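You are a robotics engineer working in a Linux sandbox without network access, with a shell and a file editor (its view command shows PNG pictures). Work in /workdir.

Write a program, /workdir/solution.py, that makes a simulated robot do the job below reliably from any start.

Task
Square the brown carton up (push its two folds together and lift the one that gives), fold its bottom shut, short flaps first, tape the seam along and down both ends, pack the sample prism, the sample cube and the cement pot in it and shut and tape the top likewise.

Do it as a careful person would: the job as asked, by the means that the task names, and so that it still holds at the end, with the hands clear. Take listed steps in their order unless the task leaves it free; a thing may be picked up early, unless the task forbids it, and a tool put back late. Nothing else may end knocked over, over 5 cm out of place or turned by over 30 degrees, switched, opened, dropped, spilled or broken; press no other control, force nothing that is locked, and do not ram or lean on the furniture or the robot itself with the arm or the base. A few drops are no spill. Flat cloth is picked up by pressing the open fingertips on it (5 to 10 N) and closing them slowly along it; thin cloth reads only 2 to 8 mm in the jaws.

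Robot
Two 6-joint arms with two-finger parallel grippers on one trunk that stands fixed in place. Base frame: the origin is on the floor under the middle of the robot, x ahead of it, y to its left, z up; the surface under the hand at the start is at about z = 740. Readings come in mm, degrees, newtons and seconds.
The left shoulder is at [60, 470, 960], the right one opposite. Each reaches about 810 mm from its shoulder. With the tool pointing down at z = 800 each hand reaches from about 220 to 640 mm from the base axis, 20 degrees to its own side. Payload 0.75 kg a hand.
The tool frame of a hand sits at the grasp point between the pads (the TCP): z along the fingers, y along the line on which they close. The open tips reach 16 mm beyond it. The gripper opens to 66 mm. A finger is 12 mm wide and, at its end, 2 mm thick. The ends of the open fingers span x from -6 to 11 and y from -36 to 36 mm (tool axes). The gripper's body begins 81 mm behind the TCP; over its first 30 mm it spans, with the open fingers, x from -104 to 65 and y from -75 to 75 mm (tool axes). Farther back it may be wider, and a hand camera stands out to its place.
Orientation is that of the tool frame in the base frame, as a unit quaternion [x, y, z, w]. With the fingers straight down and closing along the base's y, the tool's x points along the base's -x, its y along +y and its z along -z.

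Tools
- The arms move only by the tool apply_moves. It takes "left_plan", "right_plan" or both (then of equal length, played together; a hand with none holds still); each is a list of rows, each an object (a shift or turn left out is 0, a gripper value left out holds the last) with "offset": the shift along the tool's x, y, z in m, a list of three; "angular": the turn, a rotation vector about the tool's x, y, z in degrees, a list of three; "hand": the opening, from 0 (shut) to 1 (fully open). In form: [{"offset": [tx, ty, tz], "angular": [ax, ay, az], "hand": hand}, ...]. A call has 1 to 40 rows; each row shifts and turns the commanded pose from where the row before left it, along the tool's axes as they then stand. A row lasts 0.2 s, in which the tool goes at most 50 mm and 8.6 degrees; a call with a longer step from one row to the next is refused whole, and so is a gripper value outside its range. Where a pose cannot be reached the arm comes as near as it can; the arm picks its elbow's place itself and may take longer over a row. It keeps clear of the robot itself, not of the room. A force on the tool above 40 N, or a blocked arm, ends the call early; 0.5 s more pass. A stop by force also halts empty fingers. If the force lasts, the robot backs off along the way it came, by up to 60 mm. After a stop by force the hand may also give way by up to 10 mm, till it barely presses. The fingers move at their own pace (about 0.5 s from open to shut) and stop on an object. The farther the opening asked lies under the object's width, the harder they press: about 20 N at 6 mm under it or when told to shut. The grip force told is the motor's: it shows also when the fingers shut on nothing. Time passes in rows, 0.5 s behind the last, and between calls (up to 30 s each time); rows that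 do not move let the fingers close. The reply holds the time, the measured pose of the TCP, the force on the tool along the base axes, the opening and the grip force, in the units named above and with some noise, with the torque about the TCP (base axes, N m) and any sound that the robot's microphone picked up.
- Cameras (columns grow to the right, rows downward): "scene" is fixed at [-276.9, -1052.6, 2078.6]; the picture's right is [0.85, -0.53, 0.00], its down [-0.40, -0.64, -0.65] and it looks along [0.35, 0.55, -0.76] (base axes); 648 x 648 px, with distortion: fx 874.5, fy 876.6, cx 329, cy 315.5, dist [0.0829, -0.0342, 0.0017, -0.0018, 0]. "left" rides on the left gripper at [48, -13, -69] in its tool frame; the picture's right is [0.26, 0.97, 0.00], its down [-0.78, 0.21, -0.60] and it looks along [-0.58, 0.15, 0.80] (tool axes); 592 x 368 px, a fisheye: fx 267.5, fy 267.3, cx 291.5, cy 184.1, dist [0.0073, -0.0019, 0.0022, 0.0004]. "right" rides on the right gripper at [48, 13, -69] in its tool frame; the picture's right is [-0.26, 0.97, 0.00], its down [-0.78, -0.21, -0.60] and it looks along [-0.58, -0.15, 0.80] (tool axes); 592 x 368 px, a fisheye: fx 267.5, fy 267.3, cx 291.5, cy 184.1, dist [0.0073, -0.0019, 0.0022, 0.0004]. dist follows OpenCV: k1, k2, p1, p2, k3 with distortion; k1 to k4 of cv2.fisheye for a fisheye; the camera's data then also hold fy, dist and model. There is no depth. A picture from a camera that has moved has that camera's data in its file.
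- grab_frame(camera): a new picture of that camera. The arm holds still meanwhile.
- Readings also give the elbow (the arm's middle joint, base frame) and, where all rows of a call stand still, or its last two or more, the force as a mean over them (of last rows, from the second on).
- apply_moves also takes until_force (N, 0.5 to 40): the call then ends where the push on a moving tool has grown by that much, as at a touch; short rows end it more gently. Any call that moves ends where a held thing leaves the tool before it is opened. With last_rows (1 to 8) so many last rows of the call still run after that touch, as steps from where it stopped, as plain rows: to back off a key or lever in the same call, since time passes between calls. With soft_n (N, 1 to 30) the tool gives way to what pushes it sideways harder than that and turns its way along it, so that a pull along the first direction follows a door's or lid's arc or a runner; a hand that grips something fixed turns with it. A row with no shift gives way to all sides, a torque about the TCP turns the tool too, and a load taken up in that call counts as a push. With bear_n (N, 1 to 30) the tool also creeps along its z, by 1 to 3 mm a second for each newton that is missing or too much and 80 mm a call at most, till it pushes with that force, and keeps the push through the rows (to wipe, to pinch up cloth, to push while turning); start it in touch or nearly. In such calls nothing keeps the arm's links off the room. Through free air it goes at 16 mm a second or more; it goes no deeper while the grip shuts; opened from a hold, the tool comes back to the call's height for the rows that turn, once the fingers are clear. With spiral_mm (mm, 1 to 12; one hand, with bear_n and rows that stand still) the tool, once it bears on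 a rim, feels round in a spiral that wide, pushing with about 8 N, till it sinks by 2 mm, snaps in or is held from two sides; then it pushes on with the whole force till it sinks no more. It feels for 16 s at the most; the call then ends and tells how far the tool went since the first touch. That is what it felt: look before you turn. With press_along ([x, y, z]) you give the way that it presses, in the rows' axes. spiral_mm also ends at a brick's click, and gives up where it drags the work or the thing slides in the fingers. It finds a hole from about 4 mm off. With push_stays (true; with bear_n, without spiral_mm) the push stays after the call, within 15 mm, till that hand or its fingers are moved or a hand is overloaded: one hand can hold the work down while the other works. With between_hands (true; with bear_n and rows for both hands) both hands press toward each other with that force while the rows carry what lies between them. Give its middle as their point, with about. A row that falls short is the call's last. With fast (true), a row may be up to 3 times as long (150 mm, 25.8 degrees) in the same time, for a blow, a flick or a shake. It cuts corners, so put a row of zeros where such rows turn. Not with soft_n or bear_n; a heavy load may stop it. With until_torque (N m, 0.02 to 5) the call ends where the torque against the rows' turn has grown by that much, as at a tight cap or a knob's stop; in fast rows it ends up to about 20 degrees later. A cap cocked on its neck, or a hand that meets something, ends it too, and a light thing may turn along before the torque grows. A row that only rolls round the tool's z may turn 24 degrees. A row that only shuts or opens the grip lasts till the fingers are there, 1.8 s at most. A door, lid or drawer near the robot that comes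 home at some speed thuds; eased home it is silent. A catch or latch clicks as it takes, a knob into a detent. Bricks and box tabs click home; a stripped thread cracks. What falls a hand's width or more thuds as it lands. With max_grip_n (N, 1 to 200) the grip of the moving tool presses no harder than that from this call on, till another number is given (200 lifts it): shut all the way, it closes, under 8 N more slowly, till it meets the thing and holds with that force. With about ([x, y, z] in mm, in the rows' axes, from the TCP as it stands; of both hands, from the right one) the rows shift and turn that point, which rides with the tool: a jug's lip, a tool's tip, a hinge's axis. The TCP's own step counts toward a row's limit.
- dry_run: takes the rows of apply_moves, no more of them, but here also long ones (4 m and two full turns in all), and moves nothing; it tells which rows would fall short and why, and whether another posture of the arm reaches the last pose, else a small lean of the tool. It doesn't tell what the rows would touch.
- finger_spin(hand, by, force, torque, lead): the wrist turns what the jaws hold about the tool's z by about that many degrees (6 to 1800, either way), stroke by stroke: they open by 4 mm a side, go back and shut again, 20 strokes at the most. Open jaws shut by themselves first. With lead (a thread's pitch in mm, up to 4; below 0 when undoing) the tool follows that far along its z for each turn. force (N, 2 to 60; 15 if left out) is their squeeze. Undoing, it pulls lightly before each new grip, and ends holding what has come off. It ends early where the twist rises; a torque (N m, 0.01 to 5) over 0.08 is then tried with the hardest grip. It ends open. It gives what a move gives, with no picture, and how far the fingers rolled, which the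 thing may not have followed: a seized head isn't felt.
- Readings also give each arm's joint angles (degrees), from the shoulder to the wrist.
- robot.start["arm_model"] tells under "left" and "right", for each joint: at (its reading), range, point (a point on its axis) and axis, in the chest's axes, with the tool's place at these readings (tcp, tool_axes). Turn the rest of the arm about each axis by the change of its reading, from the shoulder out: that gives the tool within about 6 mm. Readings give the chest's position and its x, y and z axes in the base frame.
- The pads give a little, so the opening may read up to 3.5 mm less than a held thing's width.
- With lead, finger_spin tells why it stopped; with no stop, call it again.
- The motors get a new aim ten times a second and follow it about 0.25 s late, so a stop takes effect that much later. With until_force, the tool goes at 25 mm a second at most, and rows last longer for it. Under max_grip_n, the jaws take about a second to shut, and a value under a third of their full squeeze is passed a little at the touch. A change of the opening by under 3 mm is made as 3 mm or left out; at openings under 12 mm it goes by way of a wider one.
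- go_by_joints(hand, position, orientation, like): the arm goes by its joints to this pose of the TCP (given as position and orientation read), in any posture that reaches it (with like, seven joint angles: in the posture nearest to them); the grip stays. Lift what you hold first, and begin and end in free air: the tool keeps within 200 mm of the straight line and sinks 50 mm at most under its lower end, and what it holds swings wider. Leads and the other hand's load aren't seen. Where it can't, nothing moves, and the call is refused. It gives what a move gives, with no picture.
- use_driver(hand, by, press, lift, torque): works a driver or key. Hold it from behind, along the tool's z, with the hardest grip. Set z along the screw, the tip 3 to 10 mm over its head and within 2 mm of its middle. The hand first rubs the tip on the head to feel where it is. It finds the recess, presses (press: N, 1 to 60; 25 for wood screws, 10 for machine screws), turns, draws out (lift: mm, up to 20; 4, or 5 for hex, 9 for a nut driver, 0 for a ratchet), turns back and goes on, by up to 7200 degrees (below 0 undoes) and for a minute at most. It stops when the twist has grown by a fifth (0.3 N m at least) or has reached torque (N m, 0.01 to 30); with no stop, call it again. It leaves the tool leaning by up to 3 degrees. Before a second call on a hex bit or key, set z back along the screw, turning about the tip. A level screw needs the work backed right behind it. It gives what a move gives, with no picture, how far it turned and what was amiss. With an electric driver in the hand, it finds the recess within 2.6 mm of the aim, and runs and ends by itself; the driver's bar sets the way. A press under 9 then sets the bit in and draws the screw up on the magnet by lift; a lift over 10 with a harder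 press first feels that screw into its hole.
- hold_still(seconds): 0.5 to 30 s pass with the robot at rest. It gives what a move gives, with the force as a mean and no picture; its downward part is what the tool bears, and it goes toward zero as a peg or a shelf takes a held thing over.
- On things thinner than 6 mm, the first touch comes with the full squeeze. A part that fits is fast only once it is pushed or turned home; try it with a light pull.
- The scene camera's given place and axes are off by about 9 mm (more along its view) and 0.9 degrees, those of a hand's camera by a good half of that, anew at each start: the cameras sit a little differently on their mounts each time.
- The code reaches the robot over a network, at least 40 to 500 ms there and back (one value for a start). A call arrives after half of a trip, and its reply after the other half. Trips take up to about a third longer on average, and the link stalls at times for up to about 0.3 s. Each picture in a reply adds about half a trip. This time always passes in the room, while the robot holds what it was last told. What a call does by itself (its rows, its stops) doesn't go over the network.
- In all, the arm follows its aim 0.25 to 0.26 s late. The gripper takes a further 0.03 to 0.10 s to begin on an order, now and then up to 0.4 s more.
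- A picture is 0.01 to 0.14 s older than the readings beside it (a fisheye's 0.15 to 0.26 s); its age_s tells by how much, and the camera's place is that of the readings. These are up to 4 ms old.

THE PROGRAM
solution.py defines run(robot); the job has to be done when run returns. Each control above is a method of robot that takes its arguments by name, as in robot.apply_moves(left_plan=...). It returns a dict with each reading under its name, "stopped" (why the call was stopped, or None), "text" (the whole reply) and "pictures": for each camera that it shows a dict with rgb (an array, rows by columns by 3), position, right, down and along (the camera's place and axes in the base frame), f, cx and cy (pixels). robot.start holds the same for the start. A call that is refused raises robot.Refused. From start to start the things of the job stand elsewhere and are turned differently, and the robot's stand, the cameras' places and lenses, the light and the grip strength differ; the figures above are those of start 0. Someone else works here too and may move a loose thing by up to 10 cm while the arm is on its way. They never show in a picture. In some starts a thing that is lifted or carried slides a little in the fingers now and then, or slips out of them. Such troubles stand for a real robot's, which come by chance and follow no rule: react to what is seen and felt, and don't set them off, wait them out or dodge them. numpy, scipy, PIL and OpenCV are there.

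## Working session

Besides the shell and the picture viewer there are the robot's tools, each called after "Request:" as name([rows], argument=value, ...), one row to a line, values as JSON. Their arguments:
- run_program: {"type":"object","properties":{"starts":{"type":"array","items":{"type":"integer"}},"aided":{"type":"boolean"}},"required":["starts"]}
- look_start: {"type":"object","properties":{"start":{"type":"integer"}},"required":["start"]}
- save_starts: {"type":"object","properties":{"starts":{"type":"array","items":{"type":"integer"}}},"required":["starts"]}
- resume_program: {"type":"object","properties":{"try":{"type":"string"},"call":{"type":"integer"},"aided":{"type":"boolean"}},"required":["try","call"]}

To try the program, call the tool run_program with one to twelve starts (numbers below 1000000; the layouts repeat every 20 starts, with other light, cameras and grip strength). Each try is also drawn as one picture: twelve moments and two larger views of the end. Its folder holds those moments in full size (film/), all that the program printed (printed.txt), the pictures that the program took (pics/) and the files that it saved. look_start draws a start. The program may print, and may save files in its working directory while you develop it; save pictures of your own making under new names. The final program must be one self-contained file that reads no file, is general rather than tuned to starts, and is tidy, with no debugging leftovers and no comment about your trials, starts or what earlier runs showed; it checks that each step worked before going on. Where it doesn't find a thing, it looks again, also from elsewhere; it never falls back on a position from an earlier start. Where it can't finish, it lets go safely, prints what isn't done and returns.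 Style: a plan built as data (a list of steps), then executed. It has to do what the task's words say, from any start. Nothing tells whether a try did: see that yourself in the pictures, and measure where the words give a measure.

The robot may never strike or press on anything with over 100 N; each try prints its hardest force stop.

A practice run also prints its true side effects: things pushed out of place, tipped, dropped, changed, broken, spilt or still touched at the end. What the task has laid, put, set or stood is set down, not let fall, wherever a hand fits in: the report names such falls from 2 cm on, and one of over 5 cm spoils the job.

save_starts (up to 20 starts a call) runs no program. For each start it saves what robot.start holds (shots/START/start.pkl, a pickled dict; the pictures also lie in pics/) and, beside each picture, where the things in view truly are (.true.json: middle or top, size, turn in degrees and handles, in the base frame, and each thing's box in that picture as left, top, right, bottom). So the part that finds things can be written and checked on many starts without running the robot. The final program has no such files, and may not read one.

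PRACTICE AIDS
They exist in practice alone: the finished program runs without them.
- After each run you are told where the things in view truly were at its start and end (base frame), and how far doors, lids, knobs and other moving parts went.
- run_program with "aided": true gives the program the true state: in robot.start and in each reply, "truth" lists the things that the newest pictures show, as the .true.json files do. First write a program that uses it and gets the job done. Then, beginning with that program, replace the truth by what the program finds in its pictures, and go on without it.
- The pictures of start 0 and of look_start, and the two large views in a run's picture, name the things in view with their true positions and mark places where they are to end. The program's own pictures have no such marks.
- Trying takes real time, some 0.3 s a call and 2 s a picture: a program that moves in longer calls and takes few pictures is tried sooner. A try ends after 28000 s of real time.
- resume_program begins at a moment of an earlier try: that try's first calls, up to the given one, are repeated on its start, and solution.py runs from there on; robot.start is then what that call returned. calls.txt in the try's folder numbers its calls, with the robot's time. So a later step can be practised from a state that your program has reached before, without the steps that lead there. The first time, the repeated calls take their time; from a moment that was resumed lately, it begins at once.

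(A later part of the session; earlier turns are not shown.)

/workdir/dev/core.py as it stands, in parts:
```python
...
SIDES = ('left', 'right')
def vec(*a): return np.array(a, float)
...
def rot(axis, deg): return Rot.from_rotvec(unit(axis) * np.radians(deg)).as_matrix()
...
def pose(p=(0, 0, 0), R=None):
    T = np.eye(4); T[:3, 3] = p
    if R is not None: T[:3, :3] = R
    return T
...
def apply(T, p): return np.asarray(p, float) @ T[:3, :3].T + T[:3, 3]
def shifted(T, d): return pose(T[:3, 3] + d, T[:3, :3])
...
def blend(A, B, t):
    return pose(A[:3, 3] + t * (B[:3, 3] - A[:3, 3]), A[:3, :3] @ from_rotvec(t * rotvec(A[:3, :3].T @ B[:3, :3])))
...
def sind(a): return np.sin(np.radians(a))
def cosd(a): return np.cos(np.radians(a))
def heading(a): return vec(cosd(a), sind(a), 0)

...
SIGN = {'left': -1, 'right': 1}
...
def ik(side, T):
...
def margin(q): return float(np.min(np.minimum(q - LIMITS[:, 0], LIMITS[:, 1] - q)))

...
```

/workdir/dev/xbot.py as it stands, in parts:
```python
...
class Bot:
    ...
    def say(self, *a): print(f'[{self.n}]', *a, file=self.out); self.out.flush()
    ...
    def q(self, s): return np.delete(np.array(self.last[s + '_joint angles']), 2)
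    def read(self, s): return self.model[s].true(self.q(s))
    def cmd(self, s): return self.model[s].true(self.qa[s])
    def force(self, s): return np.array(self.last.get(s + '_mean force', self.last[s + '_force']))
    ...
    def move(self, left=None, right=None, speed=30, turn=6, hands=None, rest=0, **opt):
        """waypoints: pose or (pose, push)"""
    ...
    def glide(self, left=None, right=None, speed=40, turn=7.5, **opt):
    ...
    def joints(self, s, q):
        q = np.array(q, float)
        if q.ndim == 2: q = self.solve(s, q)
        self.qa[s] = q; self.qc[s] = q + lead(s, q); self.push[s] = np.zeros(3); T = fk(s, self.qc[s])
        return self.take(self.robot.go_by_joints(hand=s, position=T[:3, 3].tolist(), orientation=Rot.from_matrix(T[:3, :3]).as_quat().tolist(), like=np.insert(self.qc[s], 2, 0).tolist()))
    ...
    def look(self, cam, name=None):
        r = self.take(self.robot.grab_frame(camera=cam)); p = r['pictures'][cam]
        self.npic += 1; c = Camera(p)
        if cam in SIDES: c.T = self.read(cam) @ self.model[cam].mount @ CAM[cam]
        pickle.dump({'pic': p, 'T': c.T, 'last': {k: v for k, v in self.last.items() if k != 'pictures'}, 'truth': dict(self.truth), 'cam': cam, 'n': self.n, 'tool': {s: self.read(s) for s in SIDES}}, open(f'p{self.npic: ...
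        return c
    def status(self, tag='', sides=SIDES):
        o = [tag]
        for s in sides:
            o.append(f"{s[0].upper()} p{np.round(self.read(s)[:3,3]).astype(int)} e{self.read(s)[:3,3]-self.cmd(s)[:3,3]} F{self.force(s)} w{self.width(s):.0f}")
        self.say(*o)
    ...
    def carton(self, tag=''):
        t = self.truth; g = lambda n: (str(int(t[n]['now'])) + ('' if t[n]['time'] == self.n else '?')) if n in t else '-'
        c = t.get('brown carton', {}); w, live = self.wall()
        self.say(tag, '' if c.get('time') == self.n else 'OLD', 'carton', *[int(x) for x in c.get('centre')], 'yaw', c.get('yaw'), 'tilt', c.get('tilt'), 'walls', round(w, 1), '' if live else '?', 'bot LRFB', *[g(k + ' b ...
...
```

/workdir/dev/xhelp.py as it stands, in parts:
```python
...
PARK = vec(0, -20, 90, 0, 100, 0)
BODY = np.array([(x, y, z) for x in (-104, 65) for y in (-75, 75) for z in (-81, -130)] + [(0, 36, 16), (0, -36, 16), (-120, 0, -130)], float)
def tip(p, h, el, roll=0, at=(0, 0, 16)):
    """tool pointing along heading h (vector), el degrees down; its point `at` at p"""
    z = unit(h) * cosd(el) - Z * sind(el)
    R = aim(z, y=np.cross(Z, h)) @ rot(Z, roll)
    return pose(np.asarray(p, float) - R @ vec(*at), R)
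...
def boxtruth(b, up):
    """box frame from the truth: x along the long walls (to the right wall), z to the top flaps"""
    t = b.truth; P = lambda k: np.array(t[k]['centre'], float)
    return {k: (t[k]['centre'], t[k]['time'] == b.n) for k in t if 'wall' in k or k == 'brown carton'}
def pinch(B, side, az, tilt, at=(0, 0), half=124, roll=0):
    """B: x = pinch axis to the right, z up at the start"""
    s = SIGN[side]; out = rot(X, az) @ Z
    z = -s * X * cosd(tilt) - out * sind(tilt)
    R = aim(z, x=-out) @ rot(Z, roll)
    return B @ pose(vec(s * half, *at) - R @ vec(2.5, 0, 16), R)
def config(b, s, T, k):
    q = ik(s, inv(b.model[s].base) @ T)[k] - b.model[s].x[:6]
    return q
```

Request:
resume_program(try="runs/027_start14", call=31, aided=true)

```text
start 14: the program ran to its end; ended at 69 s after 17 calls; force stops 0; side effects: sp carton right is still touched; sp carton left is still touched; sp carton right bottom is still touched; picture: runs/028_start14/film.png
truly, at the start (base frame, mm): brown carton middle [400.0, -165.0, 742.0], turned -90.0 degrees; sample prism middle [536.0, 168.0, 760.0], turned -50.0 degrees; brown carton inside top [350.0, -165.0, 828.0], turned -90.0 degrees; sample cube middle [318.0, 72.0, 765.0], turned -53.0 degrees; cement pot middle [417.0, 162.0, 763.0], turned 175.0 degrees; brown carton back wall middle [400.0, -335.0, 752.0], turned to 178.0 degrees (shut 90.0, open 0.0); brown carton right wall middle [400.0, -370.0, 745.0], turned to 2.0 degrees (shut 90.0, open 0.0); brown carton back top flap middle [499.0, -335.0, 752.0], turned to 0.0 degrees (shut 90.0, open 0.0); brown carton back bottom flap middle [301.0, -335.0, 752.0], turned to 0.0 degrees (shut 90.0, open 0.0); brown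 carton right top flap middle [495.0, -370.0, 745.0], turned to -0.0 degrees (shut 90.0, open 0.0); brown carton right bottom flap middle [305.0, -370.0, 745.0], turned to -0.0 degrees (shut 90.0, open 0.0); brown carton left wall middle [400.0, -130.0, 749.0], turned to 2.0 degrees (shut 90.0, open 0.0); brown carton front top flap middle [499.0, -165.0, 742.0], turned to 0.0 degrees (shut 90.0, open 0.0); brown carton front bottom flap middle [301.0, -165.0, 742.0], turned to 0.0 degrees (shut 90.0, open 0.0); brown carton left top flap middle [495.0, -130.0, 749.0], turned to 0.0 degrees (shut 90.0, open 0.0); brown carton left bottom flap middle [305.0, -130.0, 749.0], turned to 0.0 degrees (shut 90.0, open 0.0)
truly, at the end (base frame, mm): brown carton middle [421.0, -167.0, 778.0], turned -79.0 degrees; sample prism middle [536.0, 168.0, 760.0], turned -50.0 degrees; brown carton inside top [367.0, -151.0, 861.0], turned -79.0 degrees; sample cube middle [318.0, 72.0, 765.0], turned -53.0 degrees; cement pot middle [417.0, 162.0, 763.0], turned 175.0 degrees; brown carton left wall middle [402.0, -73.0, 826.0], turned to 58.0 degrees (shut 90.0, open 0.0); brown carton right bottom flap middle [355.0, -320.0, 898.0], turned to 0.0 degrees (shut 90.0, open 0.0); brown carton right wall middle [448.0, -301.0, 898.0], turned to 58.0 degrees (shut 90.0, open 0.0); brown carton left bottom flap middle [309.0, -92.0, 826.0], turned to 0.0 degrees (shut 90.0, open 0.0); brown carton left top flap middle [495.0, -54.0, 826.0], turned to 0.0 degrees (shut 90.0, open 0.0); brown carton back bottom flap middle [332.0, -227.0, 946.0], turned to 0.0 degrees (shut 90.0, open 0.0); brown carton front bottom flap middle [324.0, -187.0, 778.0], turned to 0.0 degrees (shut 90.0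, open 0.0); brown carton back wall middle [429.0, -207.0, 946.0], turned to 122.0 degrees (shut 90.0, open 0.0); brown carton right top flap middle [541.0, -282.0, 898.0], turned to -0.0 degrees (shut 90.0, open 0.0); brown carton front top flap middle [518.0, -147.0, 778.0], turned to 0.1 degrees (shut 90.0, open 0.0); brown carton back top flap middle [526.0, -188.0, 946.0], turned to 0.0 degrees (shut 90.0, open 0.0)
truly, parts that move: brown carton back wall turns from 90 (shut) to 0 (open) degrees: 178 at the start, 99.3 to 178 on the way, 122 at the end; brown carton right wall turns from 90 (shut) to 0 (open) degrees: 2 at the start, 2 to 80.7 on the way, 58 at the end; brown carton back top flap turns from 90 (shut) to 0 (open) degrees: 0 at the start, 0 to 0 on the way, 0 at the end; brown carton back bottom flap turns from 90 (shut) to 0 (open) degrees: 0 at the start, 0 to 0 on the way, 0 at the end; brown carton right top flap turns from 90 (shut) to 0 (open) degrees: -0 at the start, -0 to -0 on the way, -0 at the end; brown carton right bottom flap turns from 90 (shut) to 0 (open) degrees: -0 at the start, -0 to -0 on the way, 0 at the end; brown carton left wall turns from 90 (shut) to 0 (open) degrees: 2 at the start, 2 to 80.7 on the way, 58 at the end; brown carton front top flap turns from 90 (shut) to 0 (open) degrees: 0 at the start, 0 to 0.1 on the way, 0.1 at the end
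```

```bash
cd /workdir && dev/lg; python3 dev/show.py 28 2-5 c2
```

```text
[33] 14  carton 401 -171 742 yaw -90.0 tilt 0 walls 78.3  bot LRFB 0 0 0 0 top 0 0 0 0
[33]       l [425.1 -50.7 868.6] [377.2 -50.9 820.4] F[-1.   3.5  1.1] r [ 432.  -332.6  866.1] [ 376.6 -332.3  826.8] F[-0.5  0.4  1.7] [401.0, -310.0, 827.0] [401.0, -66.0, 827.0]
[34] 9  carton 401 -171 742 yaw -90.0 tilt 0 walls 78.3  bot LRFB 0 0 0 0 top 0 0 0 0
[34]       l [425.4 -56.4 868.2] [377.6 -56.5 819.9] F[-2.   3.   1.4] r [ 431.6 -326.4  866.4] [ 376.1 -326.2  827.1] F[-0.8 -0.9  2.3] [401.0, -310.0, 827.0] [401.0, -66.0, 827.0]
[35] 5  carton 401 -171 742 yaw -90.0 tilt 0 walls 79.4  bot LRFB 0 0 0 0 top 0 0 0 0
[35]       l [425.2 -59.7 867.4] [377.3 -59.8 819.2] F[-2.4  3.1  0.8] r [ 432.9 -323.1  866.2] [ 377.5 -322.5  826.8] F[ 1.4 -1.2  0.7] [401.0, -308.0, 827.0] [401.0, -65.0, 828.0]
[36] 2  carton 406 -172 742 yaw -87.0 tilt 0 walls 79.8  bot LRFB 0 0 0 0 top 0 0 0 0
[36]       l [427.7 -61.7 867.9] [379.8 -61.9 819.6] F[-3.2  5.5  1.9] r [ 431.9 -321.2  864.8] [ 376.2 -320.4  825.7] F[ 2.4 -0.4 -1.1] [414.0, -308.0, 827.0] [399.0, -65.0, 828.0]
[37] 0  carton 409 -172 742 yaw -84.0 tilt 0 walls 80.7  bot LRFB 0 0 0 0 top 0 0 0 0
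[37]       l [428.1 -61.8 868. ] [380.3 -62.  819.6] F[-2.2  6.2  3.1] r [ 432.4 -319.8  864.5] [ 376.8 -318.8  825.5] F[ 0.6 -1.6 -0.1] [423.0, -307.0, 827.0] [399.0, -64.0, 828.0]
[38] f1  carton 410 -173 742 yaw -84.0 tilt 0 walls 80.7  bot LRFB 0 0 0 0 top 0 0 0 0
[38]       l [429.4 -62.4 867.7] [381.6 -62.7 819.3] F[-2.4  7.1  2.1] r [ 432.5 -319.7  864.9] [ 377.2 -319.   825.4] F[ 2.  -3.3 -0.6] [424.0, -307.0, 828.0] [399.0, -65.0, 828.0]
[39] f2  carton 409 -175 743 yaw -85.0 tilt 1 walls 80.7  bot LRFB 0 0 0 0 top 0 0 0 0
[39]       l [428.7 -63.2 867.6] [380.9 -63.4 819.3] F[-2.   6.9  2.1] r [ 432.7 -320.1  864.6] [ 377.4 -319.3  825.1] F[ 1.7 -4.3 -0.9] [422.0, -308.0, 831.0] [399.0, -66.0, 828.0]
[42] f3  carton 408 -178 748 yaw -86.0 tilt 3 walls 80.4  bot LRFB 0 0 0 0 top 0 0 0 0
[42]       l [428.  -64.2 868.3] [380.2 -64.2 819.9] F[-2.3  7.2  2.4] r [ 431.3 -318.1  864.2] [ 375.9 -317.6  824.8] F[ 0.9 -4.4 -0.9] [418.0, -309.0, 840.0] [399.0, -66.0, 828.0]
[43] f4  carton 412 -176 765 yaw -83.0 tilt 11 walls 69.4  bot LRFB 0 0 0 0 top 0 0 0 0
[43]       l [418.7 -70.6 868.6] [370.8 -70.1 820.3] F[-1.2  4.9  1.3] r [ 428.7 -312.9  864. ] [ 373.2 -313.1  824.6] F[ 1.5 -3.2 -0.4] [428.0, -308.0, 874.0] [400.0, -70.0, 828.0]
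[46] f5  carton 416 -173 770 yaw -81.0 tilt 14 walls 65.2  bot LRFB 0 0 0 0 top 0 0 0 0
[46]       l [414.6 -74.2 869. ] [366.7 -73.3 820.7] F[-2.2  4.9  1.2] r [ 427.1 -310.7  863.6] [ 371.5 -311.3  824.4] F[ 0.7 -2.3 -0.9] [436.0, -306.0, 883.0] [400.0, -71.0, 827.0]
[47] f6  carton 418 -171 773 yaw -80.0 tilt 15 walls 62.4  bot LRFB 0 0 0 0 top 0 0 0 0
[47]       l [411.  -77.  870.1] [363.2 -75.8 821.7] F[-2.   4.7  1.2] r [ 426.3 -308.9  863.5] [ 370.6 -309.6  824.5] F[ 1.5 -2.3 -1.1] [441.0, -304.0, 889.0] [401.0, -72.0, 827.0]
[48] f8  carton 421 -167 778 yaw -79.0 tilt 18 walls 58.0  bot LRFB 0 0 0 0 top 0 0 0 0
[48]       l [405.8 -81.2 871.4] [358.4 -79.7 822.7] F[-1.5  3.1  1. ] r [ 424.6 -305.   864.4] [ 368.9 -306.1  825.4] F[ 1.4 -2.  -0.8] [448.0, -301.0, 898.0] [402.0, -73.0, 826.0]
```

View /workdir/tmp/s.png

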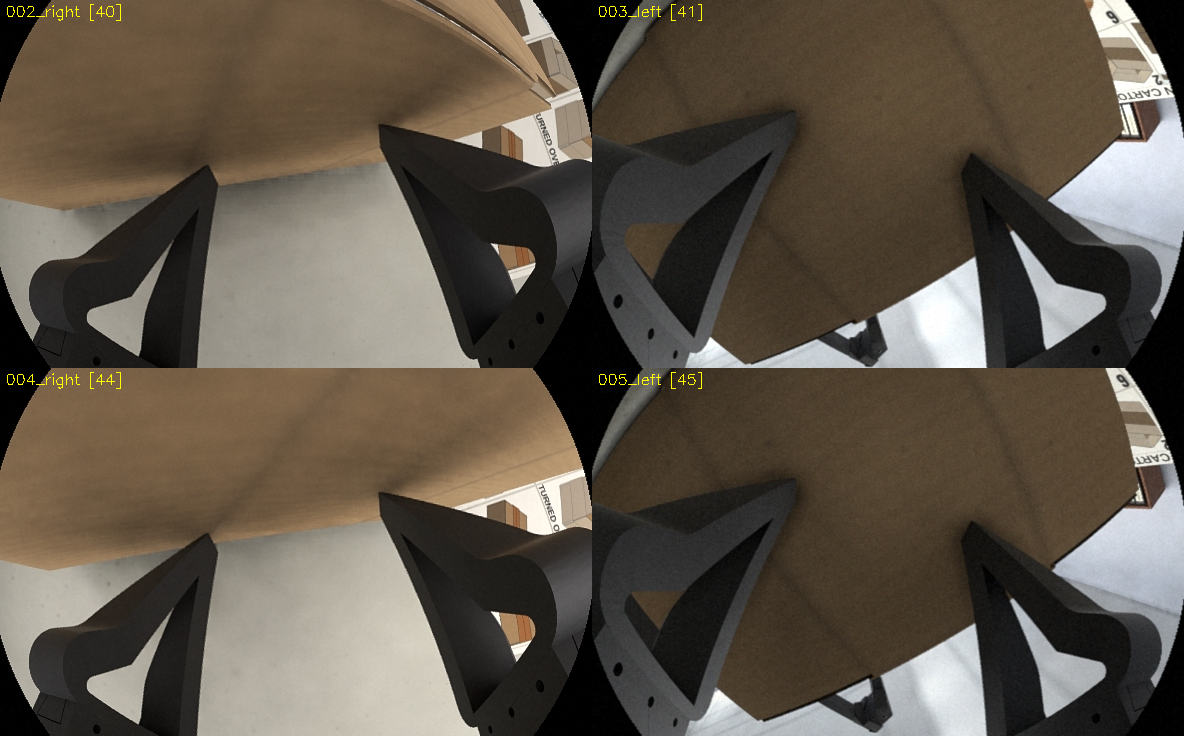

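```bash
cd /workdir
cat > dev/x18.py <<'EOF'
START = 14
def main(b):
    for s in SIDES: b.joints(s, b.q(s) + vec(0, -5, 0, 0, 0, 0))
    b.glide(left=PARK)
    first = True
    for el, roll, op in ((90, 0, 0), (60, 0, 0), (60, 180, 0), (60, 90, 0), (90, 0, 1), (60, 0, 1), (60, 180, 1)):
        b.look('scene'); g = b.truth['brown carton']; C = pose((*g['centre'][:2], 740), rot(Z, g['yaw']))
        p = apply(C, (85, 0, 12)); h = heading(45)
        T = tip(p, h, el, roll=roll, at=(2.5 if el == 90 or roll == 90 else 11 if roll == 180 else -6, 0, 16))
        qs = [q for q in (config(b, 'right', shifted(T, 60*Z), k) for k in (0, 1)) if margin(q) > 2]
        if not qs: T = tip(p, heading(65), el, roll=roll, at=(2.5 if el == 90 or roll == 90 else 11 if roll == 180 else -6, 0, 16)); qs = [config(b, 'right', shifted(T, 60*Z), 0)]
        b.glide(right=qs[0], hands={'right': op}); b.move(right=T, rest=1)
        b.move(right=(T, -10*Z), rest=2, speed=8); c0 = np.array(b.truth['brown carton']['centre']); r0 = b.read('right')[:3, 3]
        sg = 1 if c0[0] < 405 else -1
        b.move(right=(shifted(T, 40*X*sg), -10*Z), rest=2, speed=6)
        b.say(el, roll, op, 'carton moved', np.array(b.truth['brown carton']['centre']) - c0, b.truth['brown carton']['yaw'], 'hand', b.read('right')[:3, 3] - r0, 'F', b.force('right'))
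        b.move(right=b.read('right'), rest=1); b.move(right=shifted(b.cmd('right'), 70*Z))
        b.glide(right=PARK)
EOF
dev/go x18.py
```

```text
Traceback (most recent call last):
  File "<string>", line 266, in run
  File "<string>", line 333, in main
  File "<string>", line 216, in move
RuntimeError: right jump [ 30.2  13.7 130.8  43.   11.8 -62.1] [ 30.2  19.1 131.3  75.9   9.2 -95.5]
```

```bash
cd /workdir && sed -i 's/h = heading(45)/h = heading(75)/; s/heading(65)/heading(90)/; s/(60, /(65, /g' dev/x18.py && dev/go x18.py
```

```text
(no output)
```

Request:
run_program(starts=[14], aided=true)

```text
start 14: the program ran to its end; ended at 111 s after 59 calls; force stops 0; side effects: none; picture: runs/029_start14/film.png
truly, at the start (base frame, mm): brown carton middle [400.0, -165.0, 742.0], turned -90.0 degrees; sample prism middle [536.0, 168.0, 760.0], turned -50.0 degrees; brown carton inside top [350.0, -165.0, 828.0], turned -90.0 degrees; sample cube middle [318.0, 72.0, 765.0], turned -53.0 degrees; cement pot middle [417.0, 162.0, 763.0], turned 175.0 degrees; brown carton back wall middle [400.0, -335.0, 752.0], turned to 178.0 degrees (shut 90.0, open 0.0); brown carton right wall middle [400.0, -370.0, 745.0], turned to 2.0 degrees (shut 90.0, open 0.0); brown carton back top flap middle [499.0, -335.0, 752.0], turned to 0.0 degrees (shut 90.0, open 0.0); brown carton back bottom flap middle [301.0, -335.0, 752.0], turned to 0.0 degrees (shut 90.0, open 0.0); brown carton right top flap middle [495.0, -370.0, 745.0], turned to -0.0 degrees (shut 90.0, open 0.0); brown carton right bottom flap middle [305.0, -370.0, 745.0], turned to -0.0 degrees (shut 90.0, open 0.0); brown carton left wall middle [400.0, -130.0, 749.0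], turned to 2.0 degrees (shut 90.0, open 0.0); brown carton front top flap middle [499.0, -165.0, 742.0], turned to 0.0 degrees (shut 90.0, open 0.0); brown carton front bottom flap middle [301.0, -165.0, 742.0], turned to 0.0 degrees (shut 90.0, open 0.0); brown carton left top flap middle [495.0, -130.0, 749.0], turned to 0.0 degrees (shut 90.0, open 0.0); brown carton left bottom flap middle [305.0, -130.0, 749.0], turned to 0.0 degrees (shut 90.0, open 0.0)
truly, at the end (base frame, mm): brown carton middle [385.0, -146.0, 742.0], turned -92.0 degrees; sample prism middle [536.0, 168.0, 760.0], turned -50.0 degrees; brown carton inside top [336.0, -144.0, 828.0], turned -92.0 degrees; sample cube middle [318.0, 72.0, 765.0], turned -53.0 degrees; cement pot middle [417.0, 162.0, 763.0], turned 175.0 degrees; blue tape gun middle [414.0, -606.0, 769.0], turned 10.0 degrees; brown carton right wall middle [377.0, -351.0, 745.0], turned to 2.0 degrees (shut 90.0, open 0.0); brown carton right bottom flap middle [282.0, -347.0, 745.0], turned to 0.0 degrees (shut 90.0, open 0.0); brown carton back wall middle [379.0, -316.0, 752.0], turned to 178.0 degrees (shut 90.0, open 0.0); brown carton back bottom flap middle [280.0, -312.0, 752.0], turned to 0.0 degrees (shut 90.0, open 0.0)
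truly, parts that move: brown carton back wall turns from 90 (shut) to 0 (open) degrees: 178 at the start, 178 to 178 on the way, 178 at the end; brown carton right wall turns from 90 (shut) to 0 (open) degrees: 2 at the start, 2 to 2 on the way, 2 at the end; brown carton back top flap turns from 90 (shut) to 0 (open) degrees: 0 at the start, 0 to 0 on the way, 0 at the end; brown carton back bottom flap turns from 90 (shut) to 0 (open) degrees: 0 at the start, 0 to 0 on the way, 0 at the end; brown carton right top flap turns from 90 (shut) to 0 (open) degrees: -0 at the start, -0 to -0 on the way, -0 at the end; brown carton right bottom flap turns from 90 (shut) to 0 (open) degrees: -0 at the start, -0 to -0 on the way, 0 at the end; brown carton left wall turns from 90 (shut) to 0 (open) degrees: 2 at the start, 2 to 2 on the way, 2 at the end; brown carton front top flap turns from 90 (shut) to 0 (open) degrees: 0 at the start, 0 to 0.1 on the way, 0.1 at the end
```

```bash
cd /workdir && dev/lg
```

```text
[8] 90 0 0 carton moved [27.  7.  0.] -90.0 hand [27.1  7.  -0.3] F [-11.6  -3.6  22.5]
[16] 65 0 0 carton moved [-25.  -4.   0.] -91.0 hand [-26.6  -3.5   0. ] F [10.6  2.  18.1]
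[24] 65 180 0 carton moved [-26.  -5.   0.] -91.0 hand [-27.6  -5.1  -0.5] F [ 9.4  0.9 16.7]
[32] 65 90 0 carton moved [31. 10.  0.] -92.0 hand [30.1  9.   0.4] F [-11.7  -1.7  23.3]
[40] 90 0 1 carton moved [-30.  -2.   0.] -92.0 hand [-30.9  -2.    0.3] F [ 7.7  1.7 15. ]
[48] 65 0 1 carton moved [25. 10.  0.] -92.0 hand [27.9  9.5  0.2] F [-14.8  -4.5  31.9]
[56] 65 180 1 carton moved [-24.  -3.   0.] -92.0 hand [-25.6  -4.1   0.1] F [10.   1.  18.6]
```

```bash
cd /workdir
cat > tmp/a.py <<'EOF'
for f in ('core','calib','xhelp'): exec(open(f'/workdir/dev/{f}.py').read())
for p0, p1 in (((401,-188),(370,-105)),((300,-140),(300,-60))):
  B0 = pose((*p0, 829), rot(Z, -90)); yaw1=-90
  B1 = pose((*p1, 881.5), rot(Z, yaw1) @ rot(X, -90))
  path = [B0, shifted(B0, 50*Z)] + [pose(blend(B0, B1, t)[:3, 3] * (1, 1, 0) + (0, 0, 740 + z), rot(Z, -90 + (yaw1+90)*t) @ rot(X, -90*t)) for t, z in ((.25, 180), (.5, 195), (.75, 190), (1, 175))] + [B1]
  path=[blend(a,c,t) for a,c in zip(path,path[1:]) for t in (0,.33,.66)]+[B1]
  for s in SIDES:
    res=[]
    for tilt in (0,10,20,30):
      for az in (90,):
        for roll in (0,180):
          for k in (0,1):
            Ts=[pinch(B,s,az,tilt,(0,30),roll=roll) for B in path]; qs=[ik(s,T) for T in Ts]
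            if not all(qs): continue
            Q=np.degrees(np.unwrap(np.radians([q[k] for q in qs]),axis=0))
            m=min(margin(q) for q in Q); sg=np.abs(Q[:,4]).min(); low=apply(Ts[0],BODY[:8])[:,2].min()-740
            if m>0: res.append((round(min(m,sg)),tilt,az,roll,k,round(low),Q[0].astype(int).tolist(),Q[-1].astype(int).tolist()))
    print(p0,p1,s); [print('  ',r) for r in sorted([r for r in res if r[5]>25],reverse=True)[:5]]
EOF
python3 tmp/a.py
```

```text
(401, -188) (370, -105) left
   (22, 30, 90, 0, 1, 44, [56, 48, 100, -4, -58, -87], [37, 30, 100, -92, -43, 60])
   (21, 20, 90, 0, 1, 44, [51, 48, 99, -21, -59, -78], [36, 33, 103, -77, -50, 45])
   (20, 10, 90, 0, 1, 44, [46, 50, 94, -38, -61, -69], [35, 38, 104, -66, -61, 34])
   (19, 10, 90, 180, 0, 44, [46, 50, 93, 140, 61, -68], [35, 38, 104, 113, 61, 34])
   (17, 20, 90, 180, 0, 44, [50, 48, 98, 157, 59, -78], [36, 34, 103, 103, 51, 44])
(401, -188) (370, -105) right
   (32, 30, 90, 180, 0, 44, [-7, 38, 140, 112, 89, -89], [8, 19, 121, 76, 61, 44])
   (31, 20, 90, 180, 0, 44, [-9, 38, 133, 100, 88, -82], [6, 25, 122, 84, 69, 34])
   (30, 10, 90, 180, 0, 44, [-10, 40, 125, 89, 90, -76], [4, 31, 122, 89, 78, 26])
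   (28, 0, 90, 180, 0, 44, [-9, 42, 117, 81, 93, -70], [4, 38, 120, 93, 88, 21])
   (16, 20, 90, 0, 1, 44, [-9, 38, 134, -79, -88, -83], [6, 24, 122, -95, -69, 35])
(300, -140) (300, -60) left
   (29, 20, 90, 0, 1, 44, [60, 41, 122, -10, -73, -87], [37, 23, 123, -68, -53, 32])
   (28, 10, 90, 0, 1, 44, [53, 41, 119, -27, -73, -81], [35, 29, 124, -61, -65, 23])
   (27, 0, 90, 180, 0, 44, [48, 43, 114, 135, 73, -74], [35, 37, 122, 123, 78, 16])
   (26, 30, 90, 0, 1, 44, [66, 41, 122, 6, -73, -91], [39, 19, 120, -81, -42, 46])
   (26, 0, 90, 0, 1, 44, [48, 43, 115, -43, -73, -75], [35, 36, 123, -56, -78, 16])
(300, -140) (300, -60) right
   (32, 0, 90, 180, 0, 44, [-2, 38, 139, 87, 90, -88], [14, 34, 133, 104, 87, 11])
   (28, 10, 90, 180, 0, 44, [-1, 38, 146, 98, 90, -95], [15, 26, 135, 101, 75, 17])
   (20, 20, 90, 180, 0, 44, [0, 40, 153, 110, 94, -102], [16, 19, 135, 96, 64, 26])
   (15, 0, 90, 0, 1, 44, [-2, 38, 140, -92, -90, -88], [14, 33, 134, -75, -86, 11])
   (14, 30, 90, 180, 0, 44, [7, 43, 158, 125, 103, -108], [19, 12, 134, 88, 54, 38])
```

```bash
cd /workdir && cat > dev/x16.py <<'EOF'
START = 14
def main(b):
    B0 = pose((401, -171 - 20, 829), rot(Z, -90)); a = B0[:3, 0]; f = 10
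    H = lambda B, s, d=0: pinch(B, s, 90, 15, (0, 28), 124 + d, 0 if s == 'left' else 180)
    def rep(tag):
        b.carton(tag); t = b.truth
        b.say('     ', *[f"{s[0]} {apply(b.read(s), (2.5, 0, 16))} F{b.force(s)}" for s in SIDES], t['right wall']['centre'], t['left wall']['centre'])
    b.joints('left', config(b, 'left', shifted(H(B0, 'left', 40), 120*Z), 1))
    b.glide(right=config(b, 'right', shifted(H(B0, 'right', 60), 120*Z), 0))
    b.move(left=H(B0, 'left', 30), right=H(B0, 'right', 30), rest=1, hands={'left': 1, 'right': 1}); b.look('scene')
    b.move(left=H(B0, 'left'), right=H(B0, 'right'), rest=1, speed=8); rep(0)
    for g in (3, 6, f):
        b.move(left=(H(B0, 'left'), g*a), right=(H(B0, 'right'), -g*a), rest=1, speed=8); rep(g)
    B1 = pose((370, -105, 740 + 141.5), rot(Z, -90) @ rot(X, -90))
    path = [shifted(B0, 50*Z)] + [pose(blend(B0, B1, t)[:3, 3] * (1, 1, 0) + (0, 0, 740 + z), rot(Z, -90) @ rot(X, -90*t)) for t, z in ((.25, 180), (.5, 195), (.75, 190), (1, 175))] + [shifted(B1, 10*Z), shifted(B1, -3*Z)]
    for B in path:
        a = B[:3, 0]
        b.move(left=(H(B, 'left'), f*a), right=(H(B, 'right'), -f*a), speed=15, turn=4); rep('')
    b.look('scene')
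    b.move(left=H(B1, 'left', 20), right=H(B1, 'right', 20), speed=10, rest=1); b.carton()
    b.move(left=shifted(H(B1, 'left', 70), 100*Z), right=shifted(H(B1, 'right', 70), 100*Z)); b.look('scene'); b.carton(); b.say(boxtruth(b, 0))
EOF
dev/go x16.py 26 28
```

```text
runs/026_start14 call 28
```

Request:
resume_program(try="runs/026_start14", call=28, aided=true)

```text
start 14: the program ran to its end; ended at 74 s after 19 calls; force stops 0; side effects: none; picture: runs/030_start14/film.png
truly, at the start (base frame, mm): brown carton middle [400.0, -165.0, 742.0], turned -90.0 degrees; sample prism middle [536.0, 168.0, 760.0], turned -50.0 degrees; brown carton inside top [350.0, -165.0, 828.0], turned -90.0 degrees; sample cube middle [318.0, 72.0, 765.0], turned -53.0 degrees; cement pot middle [417.0, 162.0, 763.0], turned 175.0 degrees; brown carton back wall middle [400.0, -335.0, 752.0], turned to 178.0 degrees (shut 90.0, open 0.0); brown carton right wall middle [400.0, -370.0, 745.0], turned to 2.0 degrees (shut 90.0, open 0.0); brown carton back top flap middle [499.0, -335.0, 752.0], turned to 0.0 degrees (shut 90.0, open 0.0); brown carton back bottom flap middle [301.0, -335.0, 752.0], turned to 0.0 degrees (shut 90.0, open 0.0); brown carton right top flap middle [495.0, -370.0, 745.0], turned to -0.0 degrees (shut 90.0, open 0.0); brown carton right bottom flap middle [305.0, -370.0, 745.0], turned to -0.0 degrees (shut 90.0, open 0.0); brown carton left wall middle [400.0, -130.0, 749.0], turned to 2.0 degrees (shut 90.0, open 0.0); brown carton front top flap middle [499.0, -165.0, 742.0], turned to 0.0 degrees (shut 90.0, open 0.0); brown carton front bottom flap middle [301.0, -165.0, 742.0], turned to 0.0 degrees (shut 90.0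, open 0.0); brown carton left top flap middle [495.0, -130.0, 749.0], turned to 0.0 degrees (shut 90.0, open 0.0); brown carton left bottom flap middle [305.0, -130.0, 749.0], turned to 0.0 degrees (shut 90.0, open 0.0)
truly, at the end (base frame, mm): brown carton middle [277.0, -104.0, 881.0], turned -87.0 degrees; sample prism middle [536.0, 168.0, 760.0], turned -50.0 degrees; brown carton inside top [363.0, -100.0, 931.0], turned -87.0 degrees; sample cube middle [310.0, 70.0, 765.0], turned -59.0 degrees; cement pot middle [417.0, 162.0, 763.0], turned 175.0 degrees; brown carton right bottom flap middle [370.0, -228.0, 976.0], turned to -0.0 degrees (shut 90.0, open 0.0); brown carton left bottom flap middle [358.0, 16.0, 976.0], turned to 0.0 degrees (shut 90.0, open 0.0); brown carton right wall middle [370.0, -228.0, 881.0], turned to 85.8 degrees (shut 90.0, open 0.0); brown carton left wall middle [358.0, 16.0, 881.0], turned to 85.8 degrees (shut 90.0, open 0.0); brown carton right top flap middle [370.0, -228.0, 787.0], turned to -0.0 degrees (shut 90.0, open 0.0); brown carton back bottom flap middle [450.0, -108.0, 980.0], turned to 0.0 degrees (shut 90.0, open 0.0); brown carton left top flap middle [358.0, 16.0, 787.0], turned to 0.0 degrees (shut 90.0, open 0.0); brown carton back wall middle [450.0, -108.0, 881.0], turned to 94.2 degrees (shut 90.0, open 0.0); brown carton front bottom flap middle [277.0, -104.0, 980.0], turned to 0.0 degrees (shut 90.0, open 0.0); brown carton back top flap middle [450.0, -108.0, 783.0], turned to 0.0 degrees (shut 90.0, open 0.0); brown carton front top flap middle [277.0, -104.0, 783.0], turned to 0.3 degrees (shut 90.0, open 0.0)
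truly, parts that move: brown carton back wall turns from 90 (shut) to 0 (open) degrees: 178 at the start, 90.3 to 178 on the way, 94.2 at the end; brown carton right wall turns from 90 (shut) to 0 (open) degrees: 2 at the start, 2 to 89.8 on the way, 85.8 at the end; brown carton back top flap turns from 90 (shut) to 0 (open) degrees: 0 at the start, 0 to 0 on the way, 0 at the end; brown carton back bottom flap turns from 90 (shut) to 0 (open) degrees: 0 at the start, 0 to 0 on the way, 0 at the end; brown carton right top flap turns from 90 (shut) to 0 (open) degrees: -0 at the start, -0 to -0 on the way, -0 at the end; brown carton right bottom flap turns from 90 (shut) to 0 (open) degrees: -0 at the start, -0 to -0 on the way, -0 at the end; brown carton left wall turns from 90 (shut) to 0 (open) degrees: 2 at the start, 2 to 89.8 on the way, 85.8 at the end; brown carton front top flap turns from 90 (shut) to 0 (open) degrees: 0 at the start, 0 to 0.3 on the way, 0.3 at the end
```

```bash
cd /workdir && dev/lg
```

```text
[33] 0  carton 402 -172 742 yaw -90.0 tilt 0 walls 81.3  bot LRFB 0 0 0 0 top 0 0 0 0
[33]       l [409.  -60.5 859.4] F[-3.   6.4  4.1] r [ 404.4 -321.4  859.5] F[ 1.5 -1.5  0.5] [402.0, -307.0, 827.0] [402.0, -63.0, 828.0]
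[34] 3  carton 402 -173 742 yaw -90.0 tilt 0 walls 81.3  bot LRFB 0 0 0 0 top 0 0 0 0
[34]       l [409.2 -61.2 859.4] F[-2.8 10.8  6.2] r [ 404.2 -320.9  859.1] F[ 0.2 -5.4  1.3] [402.0, -307.0, 827.0] [402.0, -63.0, 828.0]
[35] 6  carton 399 -187 742 yaw -90.0 tilt 0 walls 89.7  bot LRFB 0 0 0 0 top 0 0 0 0
[35]       l [406.6 -63.4 859.3] F[-1.9  9.   2.9] r [ 400.6 -313.1  858.1] F[ 1.4 -6.   1.5] [399.0, -309.0, 829.0] [399.0, -65.0, 829.0]
[36] 10  carton 399 -187 742 yaw -90.0 tilt 0 walls 89.8  bot LRFB 0 0 0 0 top 0 0 0 0
[36]       l [407.6 -63.5 859.4] F[ 0.  15.5  3.6] r [ 400.7 -313.1  857.8] F[  0.8 -12.1   0.4] [399.0, -309.0, 829.0] [400.0, -65.0, 829.0]
[37]   carton 398 -187 781 yaw -90.0 tilt 3 walls 85.9  bot LRFB 0 0 0 0 top 0 0 0 0
[37]       l [406.6 -64.8 892.7] F[ 3.2  7.9 -5.7] r [ 402.5 -314.3  904.7] F[  2.8 -11.3  -2.6] [400.0, -310.0, 875.0] [398.0, -67.0, 862.0]
[38]   carton 355 -171 831 yaw -87.0 tilt 23 walls 84.8  bot LRFB 0 0 0 0 top 0 0 0 0
[38]       l [401.5 -49.3 929.7] F[ 1.4  8.8 -4.5] r [ 408.2 -298.8  943.8] F[  1.7 -11.4  -1.9] [396.0, -294.0, 917.0] [382.0, -51.0, 904.0]
[39]   carton 319 -150 867 yaw -87.0 tilt 46 walls 85.7  bot LRFB 0 0 0 0 top 0 0 0 0
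[39]       l [402.6 -28.1 941.7] F[ 3.   7.6 -4.5] r [ 407.9 -277.3  950.6] F[  1.1 -13.1  -2.4] [387.0, -273.0, 931.0] [375.0, -30.0, 925.0]
[40]   carton 294 -128 896 yaw -87.0 tilt 68 walls 85.5  bot LRFB 0 0 0 0 top 0 0 0 0
[40]       l [400.9  -6.7 930.5] F[ 1.3  9.  -2.7] r [ 406.8 -256.1  943.9] F[ -2.5 -13.2   0.9] [380.0, -251.0, 934.0] [369.0, -8.0, 925.0]
[41]   carton 282 -107 920 yaw -87.0 tilt 89 walls 86.0  bot LRFB 0 0 0 0 top 0 0 0 0
[41]       l [395.1  14.8 918.1] F[-0.4 12.4  1.1] r [ 403.5 -235.   916.2] F[ -3.3 -13.3  -0.2] [375.0, -230.0, 917.0] [363.0, 13.0, 925.0]
[42]   carton 281 -107 898 yaw -87.0 tilt 90 walls 86.7  bot LRFB 0 0 0 0 top 0 0 0 0
[42]       l [394.9  15.1 893. ] F[-1.5 11.7  2. ] r [ 401.5 -234.8  895.1] F[ -2.2 -13.3   0.7] [374.0, -230.0, 896.0] [363.0, 13.0, 901.0]
[43]   carton 281 -107 885 yaw -88.0 tilt 90 walls 87.0  bot LRFB 0 0 0 0 top 0 0 0 0
[43]       l [394.7  15.5 879.3] F[-1.5 12.9  0.3] r [ 400.2 -234.2  882.9] F[ -1.6 -12.7   0.9] [373.0, -230.0, 884.0] [363.0, 14.0, 887.0]
[45]   carton 277 -104 881 yaw -87.0 tilt 90 walls 85.8  bot LRFB 0 0 0 0 top 0 0 0 0
[47]   carton 277 -104 881 yaw -87.0 tilt 90 walls 85.8  bot LRFB 0 0 0 0 top 0 0 0 0
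[47] {'brown carton': ([277.0, -104.0, 881.0], True), 'back wall': ([450.0, -108.0, 881.0], True), 'right wall': ([370.0, -228.0, 881.0], True), 'left wall': ([358.0, 16.0, 881.0], True)}
```

```bash
cd /workdir
cat > dev/x19.py <<'EOF'
START = 14
def main(b):
    c = vec(364, -106, 881.5); a = heading(-87); n = heading(-2.8 + 1.5)
    def S(s, phi, rho=60, el=None):
        o = SIGN[s] * a; p = c + 120*o + 52*Z + rho * (cosd(phi)*Z - sind(phi)*o) + 4 * (cosd(phi)*o + sind(phi)*Z)
        return tip(p, -o, 35 + phi * 35 / 135, at=(0, 0, 16))
    for s in SIDES: b.joints(s, config(b, s, shifted(S(s, 0), 40*SIGN[s]*a), 0))
    b.say(b.qa)
    b.move(left=S('left', -10), right=S('right', -10), hands={'left': 0, 'right': 0}, rest=2); b.look('scene'); b.status()
    for phi in (0, 15, 30, 45, 60, 75, 90, 105, 120, 130):
        b.move(left=S('left', phi), right=S('right', phi), rest=2, speed=8); b.status(phi); b.carton()
        if phi in (90, 130): b.look('scene'); b.look('left')
    for phi in (110, 90, 70, 50):
        b.move(left=S('left', phi), right=S('right', phi), rest=2, speed=8); b.status(phi); b.carton()
    b.move(**{s: shifted(S(s, 0), 60*Z + 60*SIGN[s]*a) for s in SIDES}); b.look('scene'); b.carton(); b.say(boxtruth(b, 0))
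EOF
dev/go x19.py 30 47
```

```text
runs/030_start14 call 47
```

Request:
resume_program(try="runs/030_start14", call=47, aided=true)

```text
start 14: the program ran to its end; ended at 106 s after 24 calls; force stops 0; side effects: none; picture: runs/031_start14/film.png
truly, at the start (base frame, mm): brown carton middle [400.0, -165.0, 742.0], turned -90.0 degrees; sample prism middle [536.0, 168.0, 760.0], turned -50.0 degrees; brown carton inside top [350.0, -165.0, 828.0], turned -90.0 degrees; sample cube middle [318.0, 72.0, 765.0], turned -53.0 degrees; cement pot middle [417.0, 162.0, 763.0], turned 175.0 degrees; brown carton back wall middle [400.0, -335.0, 752.0], turned to 178.0 degrees (shut 90.0, open 0.0); brown carton right wall middle [400.0, -370.0, 745.0], turned to 2.0 degrees (shut 90.0, open 0.0); brown carton back top flap middle [499.0, -335.0, 752.0], turned to 0.0 degrees (shut 90.0, open 0.0); brown carton back bottom flap middle [301.0, -335.0, 752.0], turned to 0.0 degrees (shut 90.0, open 0.0); brown carton right top flap middle [495.0, -370.0, 745.0], turned to -0.0 degrees (shut 90.0, open 0.0); brown carton right bottom flap middle [305.0, -370.0, 745.0], turned to -0.0 degrees (shut 90.0, open 0.0); brown carton left wall middle [400.0, -130.0, 749.0], turned to 2.0 degrees (shut 90.0, open 0.0); brown carton front top flap middle [499.0, -165.0, 742.0], turned to 0.0 degrees (shut 90.0, open 0.0); brown carton front bottom flap middle [301.0, -165.0, 742.0], turned to 0.0 degrees (shut 90.0, open 0.0); brown carton left top flap middle [495.0, -130.0, 749.0], turned to 0.0 degrees (shut 90.0, open 0.0); brown carton left bottom flap middle [305.0, -130.0, 749.0], turned to 0.0 degrees (shut 90.0, open 0.0)
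truly, at the end (base frame, mm): brown carton middle [275.0, -105.0, 881.0], turned -87.0 degrees; sample prism middle [536.0, 168.0, 760.0], turned -50.0 degrees; brown carton inside top [361.0, -101.0, 931.0], turned -87.0 degrees; sample cube middle [310.0, 70.0, 765.0], turned -59.0 degrees; cement pot middle [417.0, 162.0, 763.0], turned 175.0 degrees; brown carton left bottom flap middle [356.0, -23.0, 949.0], turned to 68.8 degrees (shut 90.0, open 0.0); brown carton right bottom flap middle [367.0, -185.0, 947.0], turned to 71.2 degrees (shut 90.0, open 0.0); brown carton right wall middle [368.0, -226.0, 881.0], turned to 87.7 degrees (shut 90.0, open 0.0); brown carton left wall middle [356.0, 18.0, 881.0], turned to 87.7 degrees (shut 90.0, open 0.0); brown carton front bottom flap middle [274.0, -105.0, 980.0], turned to -1.4 degrees (shut 90.0, open 0.0); brown carton back bottom flap middle [450.0, -103.0, 980.0], turned to -1.5 degrees (shut 90.0, open 0.0); brown carton back wall middle [448.0, -103.0, 881.0], turned to 92.3 degrees (shut 90.0, open 0.0); brown carton right top flap middle [367.0, -226.0, 787.0], turned to -0.0 degrees (shut 90.0, open 0.0); brown carton left top flap middle [356.0, 18.0, 787.0], turned to 0.0 degrees (shut 90.0, open 0.0); brown carton back top flap middle [449.0, -103.0, 783.0], turned to -0.6 degrees (shut 90.0, open 0.0); brown carton front top flap middle [276.0, -105.0, 783.0], turned to 1.5 degrees (shut 90.0, open 0.0)
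truly, parts that move: brown carton back wall turns from 90 (shut) to 0 (open) degrees: 178 at the start, 90.3 to 178 on the way, 92.3 at the end; brown carton right wall turns from 90 (shut) to 0 (open) degrees: 2 at the start, 2 to 89.8 on the way, 87.7 at the end; brown carton back top flap turns from 90 (shut) to 0 (open) degrees: 0 at the start, -1.4 to 0 on the way, -0.6 at the end; brown carton back bottom flap turns from 90 (shut) to 0 (open) degrees: 0 at the start, -3.2 to 0 on the way, -1.5 at the end; brown carton right top flap turns from 90 (shut) to 0 (open) degrees: -0 at the start, -0 to -0 on the way, -0 at the end; brown carton right bottom flap turns from 90 (shut) to 0 (open) degrees: -0 at the start, -0 to 132 on the way, 71.2 at the end; brown carton left wall turns from 90 (shut) to 0 (open) degrees: 2 at the start, 2 to 89.8 on the way, 87.7 at the end; brown carton front top flap turns from 90 (shut) to 0 (open) degrees: 0 at the start, 0 to 2.3 on the way, 1.5 at the end
```

```bash
cd /workdir && dev/lg; python3 dev/show.py 31 c3
```

```text
[49] {'left': array([ 41.3,   8.2, 107.8,  61.1,  40.5, -90.8]), 'right': array([   6.8,    1.3,  117.2,   53.3,   73.8, -112.3])}
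[51]  L p[354  42 999] e[-2.5  0.4 -1.1] F[-2.3  2.6  0.3] w0 R p[ 372 -253 1005] e[0.  0.5 4.1] F[-0.2 -0.4  1.4] w0
[52] 0 L p[ 355   31 1003] e[-1.9  0.6  0.7] F[-2.7  3.  -0.1] w0 R p[ 370 -243 1001] e[-0.9 -0.5 -1.7] F[-1.  -1.  -0.8] w0
[52]   carton 277 -103 881 yaw -87.0 tilt 90 walls 85.6  bot LRFB 0 0 0 0 top 0 0 0 0
[53] 15 L p[ 365   21 1004] e[7.3 6.1 1.4] F[-2.3  6.1  0.3] w0 R p[ 373 -233  998] e[ 3.1 -6.5 -4.6] F[ 0.2 -4.3 -1.3] w0
[53]   carton 277 -103 881 yaw -87.0 tilt 90 walls 85.3  bot LRFB 9 10 0 0 top 0 0 0 0
[54] 30 L p[ 369    6 1001] e[10.8  6.8  2.5] F[-2.5  7.6  1.2] w0 R p[ 376 -219 1000] e[ 6.2 -7.7  1.3] F[-2.8 -5.6  1.2] w0
[54]   carton 277 -103 881 yaw -87.0 tilt 90 walls 85.1  bot LRFB 22 22 0 0 top 0 0 0 0
[55] 45 L p[369  -8 993] e[9.7 6.8 3. ] F[-2.5  7.6  2.2] w0 R p[ 375 -206  994] e[ 6.1 -8.9  3.9] F[-2.  -5.8  2.3] w0
[55]   carton 276 -103 881 yaw -87.0 tilt 90 walls 85.1  bot LRFB 37 36 0 0 top 0 0 1 0
[56] 60 L p[369 -20 985] e[9.3 6.3 5.9] F[-3.1  8.1  3.8] w0 R p[ 375 -194  986] e[ 6.8 -8.1  6.3] F[-1.9 -5.5  4.9] w0
[56]   carton 276 -103 881 yaw -87.0 tilt 90 walls 85.2  bot LRFB 50 50 -2 -2 top 0 0 1 0
[57] 75 L p[371 -28 974] e[10.7  5.5  7.6] F[-2.4  7.3  5.1] w0 R p[ 374 -185  973] e[ 5.8 -7.   7.4] F[-2.  -6.   6.9] w0
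[57]   carton 276 -105 881 yaw -87.0 tilt 90 walls 86.4  bot LRFB 65 67 -2 -3 top 0 0 0 0
[58] 90 L p[370 -34 957] e[9.9 4.1 5.7] F[-1.3  4.8  3.4] w0 R p[ 370 -179  956] e[ 2.9 -4.6  4.8] F[-2.2 -4.4  4.4] w0
[58]   carton 275 -105 881 yaw -87.0 tilt 90 walls 87.7  bot LRFB 85 88 -1 -1 top 0 0 2 -1
[61] 105 L p[369 -35 942] e[8.7 2.8 6. ] F[-1.3  4.6  3.2] w0 R p[ 370 -176  940] e[ 2.3 -1.5  4.4] F[-2.3 -3.2  4.2] w0
[61]   carton 274 -105 881 yaw -87.0 tilt 90 walls 87.7  bot LRFB 101 106 -1 -1 top 0 0 2 -1
[62] 120 L p[359 -37 927] e[-1.5 -3.2  5.3] F[-2.9  3.   2.2] w0 R p[ 367 -177  926] e[-0.9  1.9  4.8] F[-2.   0.1  3.3] w0
[62]   carton 274 -105 881 yaw -87.0 tilt 90 walls 87.6  bot LRFB 116 121 -1 -1 top 0 0 2 -1
[63] 130 L p[359 -33 919] e[-1.3 -4.   6.2] F[-1.9  1.3  2.6] w0 R p[ 367 -180  916] e[-0.9  3.7  3.3] F[-2.1  0.3  2.3] w0
[63]   carton 274 -105 881 yaw -87.0 tilt 90 walls 87.6  bot LRFB 126 132 -1 -1 top 0 0 2 -1
[66] 110 L p[358 -41 922] e[-2.1 -3.9 -9.1] F[ 4.  -7.1  1.7] w0 R p[ 367 -172  927] e[-0.8  3.3 -4.5] F[2.5 3.3 0.5] w0
[66]   carton 274 -105 881 yaw -87.0 tilt 90 walls 87.6  bot LRFB 119 118 -1 -1 top 0 0 2 -1
[67] 90 L p[359 -40 942] e[-1.1 -2.7 -9.5] F[ 3.9 -6.8  1. ] w0 R p[ 369 -171  947] e[ 1.5  3.5 -4.1] F[3.8 3.4 0.1] w0
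[67]   carton 274 -105 881 yaw -87.0 tilt 90 walls 87.7  bot LRFB 101 98 -1 -1 top 0 0 1 -1
[68] 70 L p[360 -34 961] e[ -0.4  -2.  -10. ] F[ 3.5 -5.3  0.7] w0 R p[ 370 -179  967] e[ 1.8  1.9 -3.2] F[ 3.5  2.8 -0.7] w0
[68]   carton 275 -105 881 yaw -87.0 tilt 90 walls 87.7  bot LRFB 81 76 -1 -1 top 0 0 1 0
[69] 50 L p[359 -20 976] e[ -0.1  -1.5 -10.9] F[ 3.9 -4.7 -0.4] w0 R p[ 372 -191  984] e[ 3.4  1.8 -3.1] F[ 3.8  2.4 -0.9] w0
[69]   carton 275 -105 881 yaw -87.0 tilt 90 walls 87.7  bot LRFB 68 71 -1 -1 top 0 0 1 0
[71]   carton 275 -105 881 yaw -87.0 tilt 90 walls 87.7  bot LRFB 68 71 -1 -1 top 0 0 1 0
[71] {'brown carton': ([275.0, -105.0, 881.0], True), 'back wall': ([448.0, -103.0, 881.0], True), 'right wall': ([368.0, -226.0, 881.0], True), 'left wall': ([356.0, 18.0, 881.0], True)}
```

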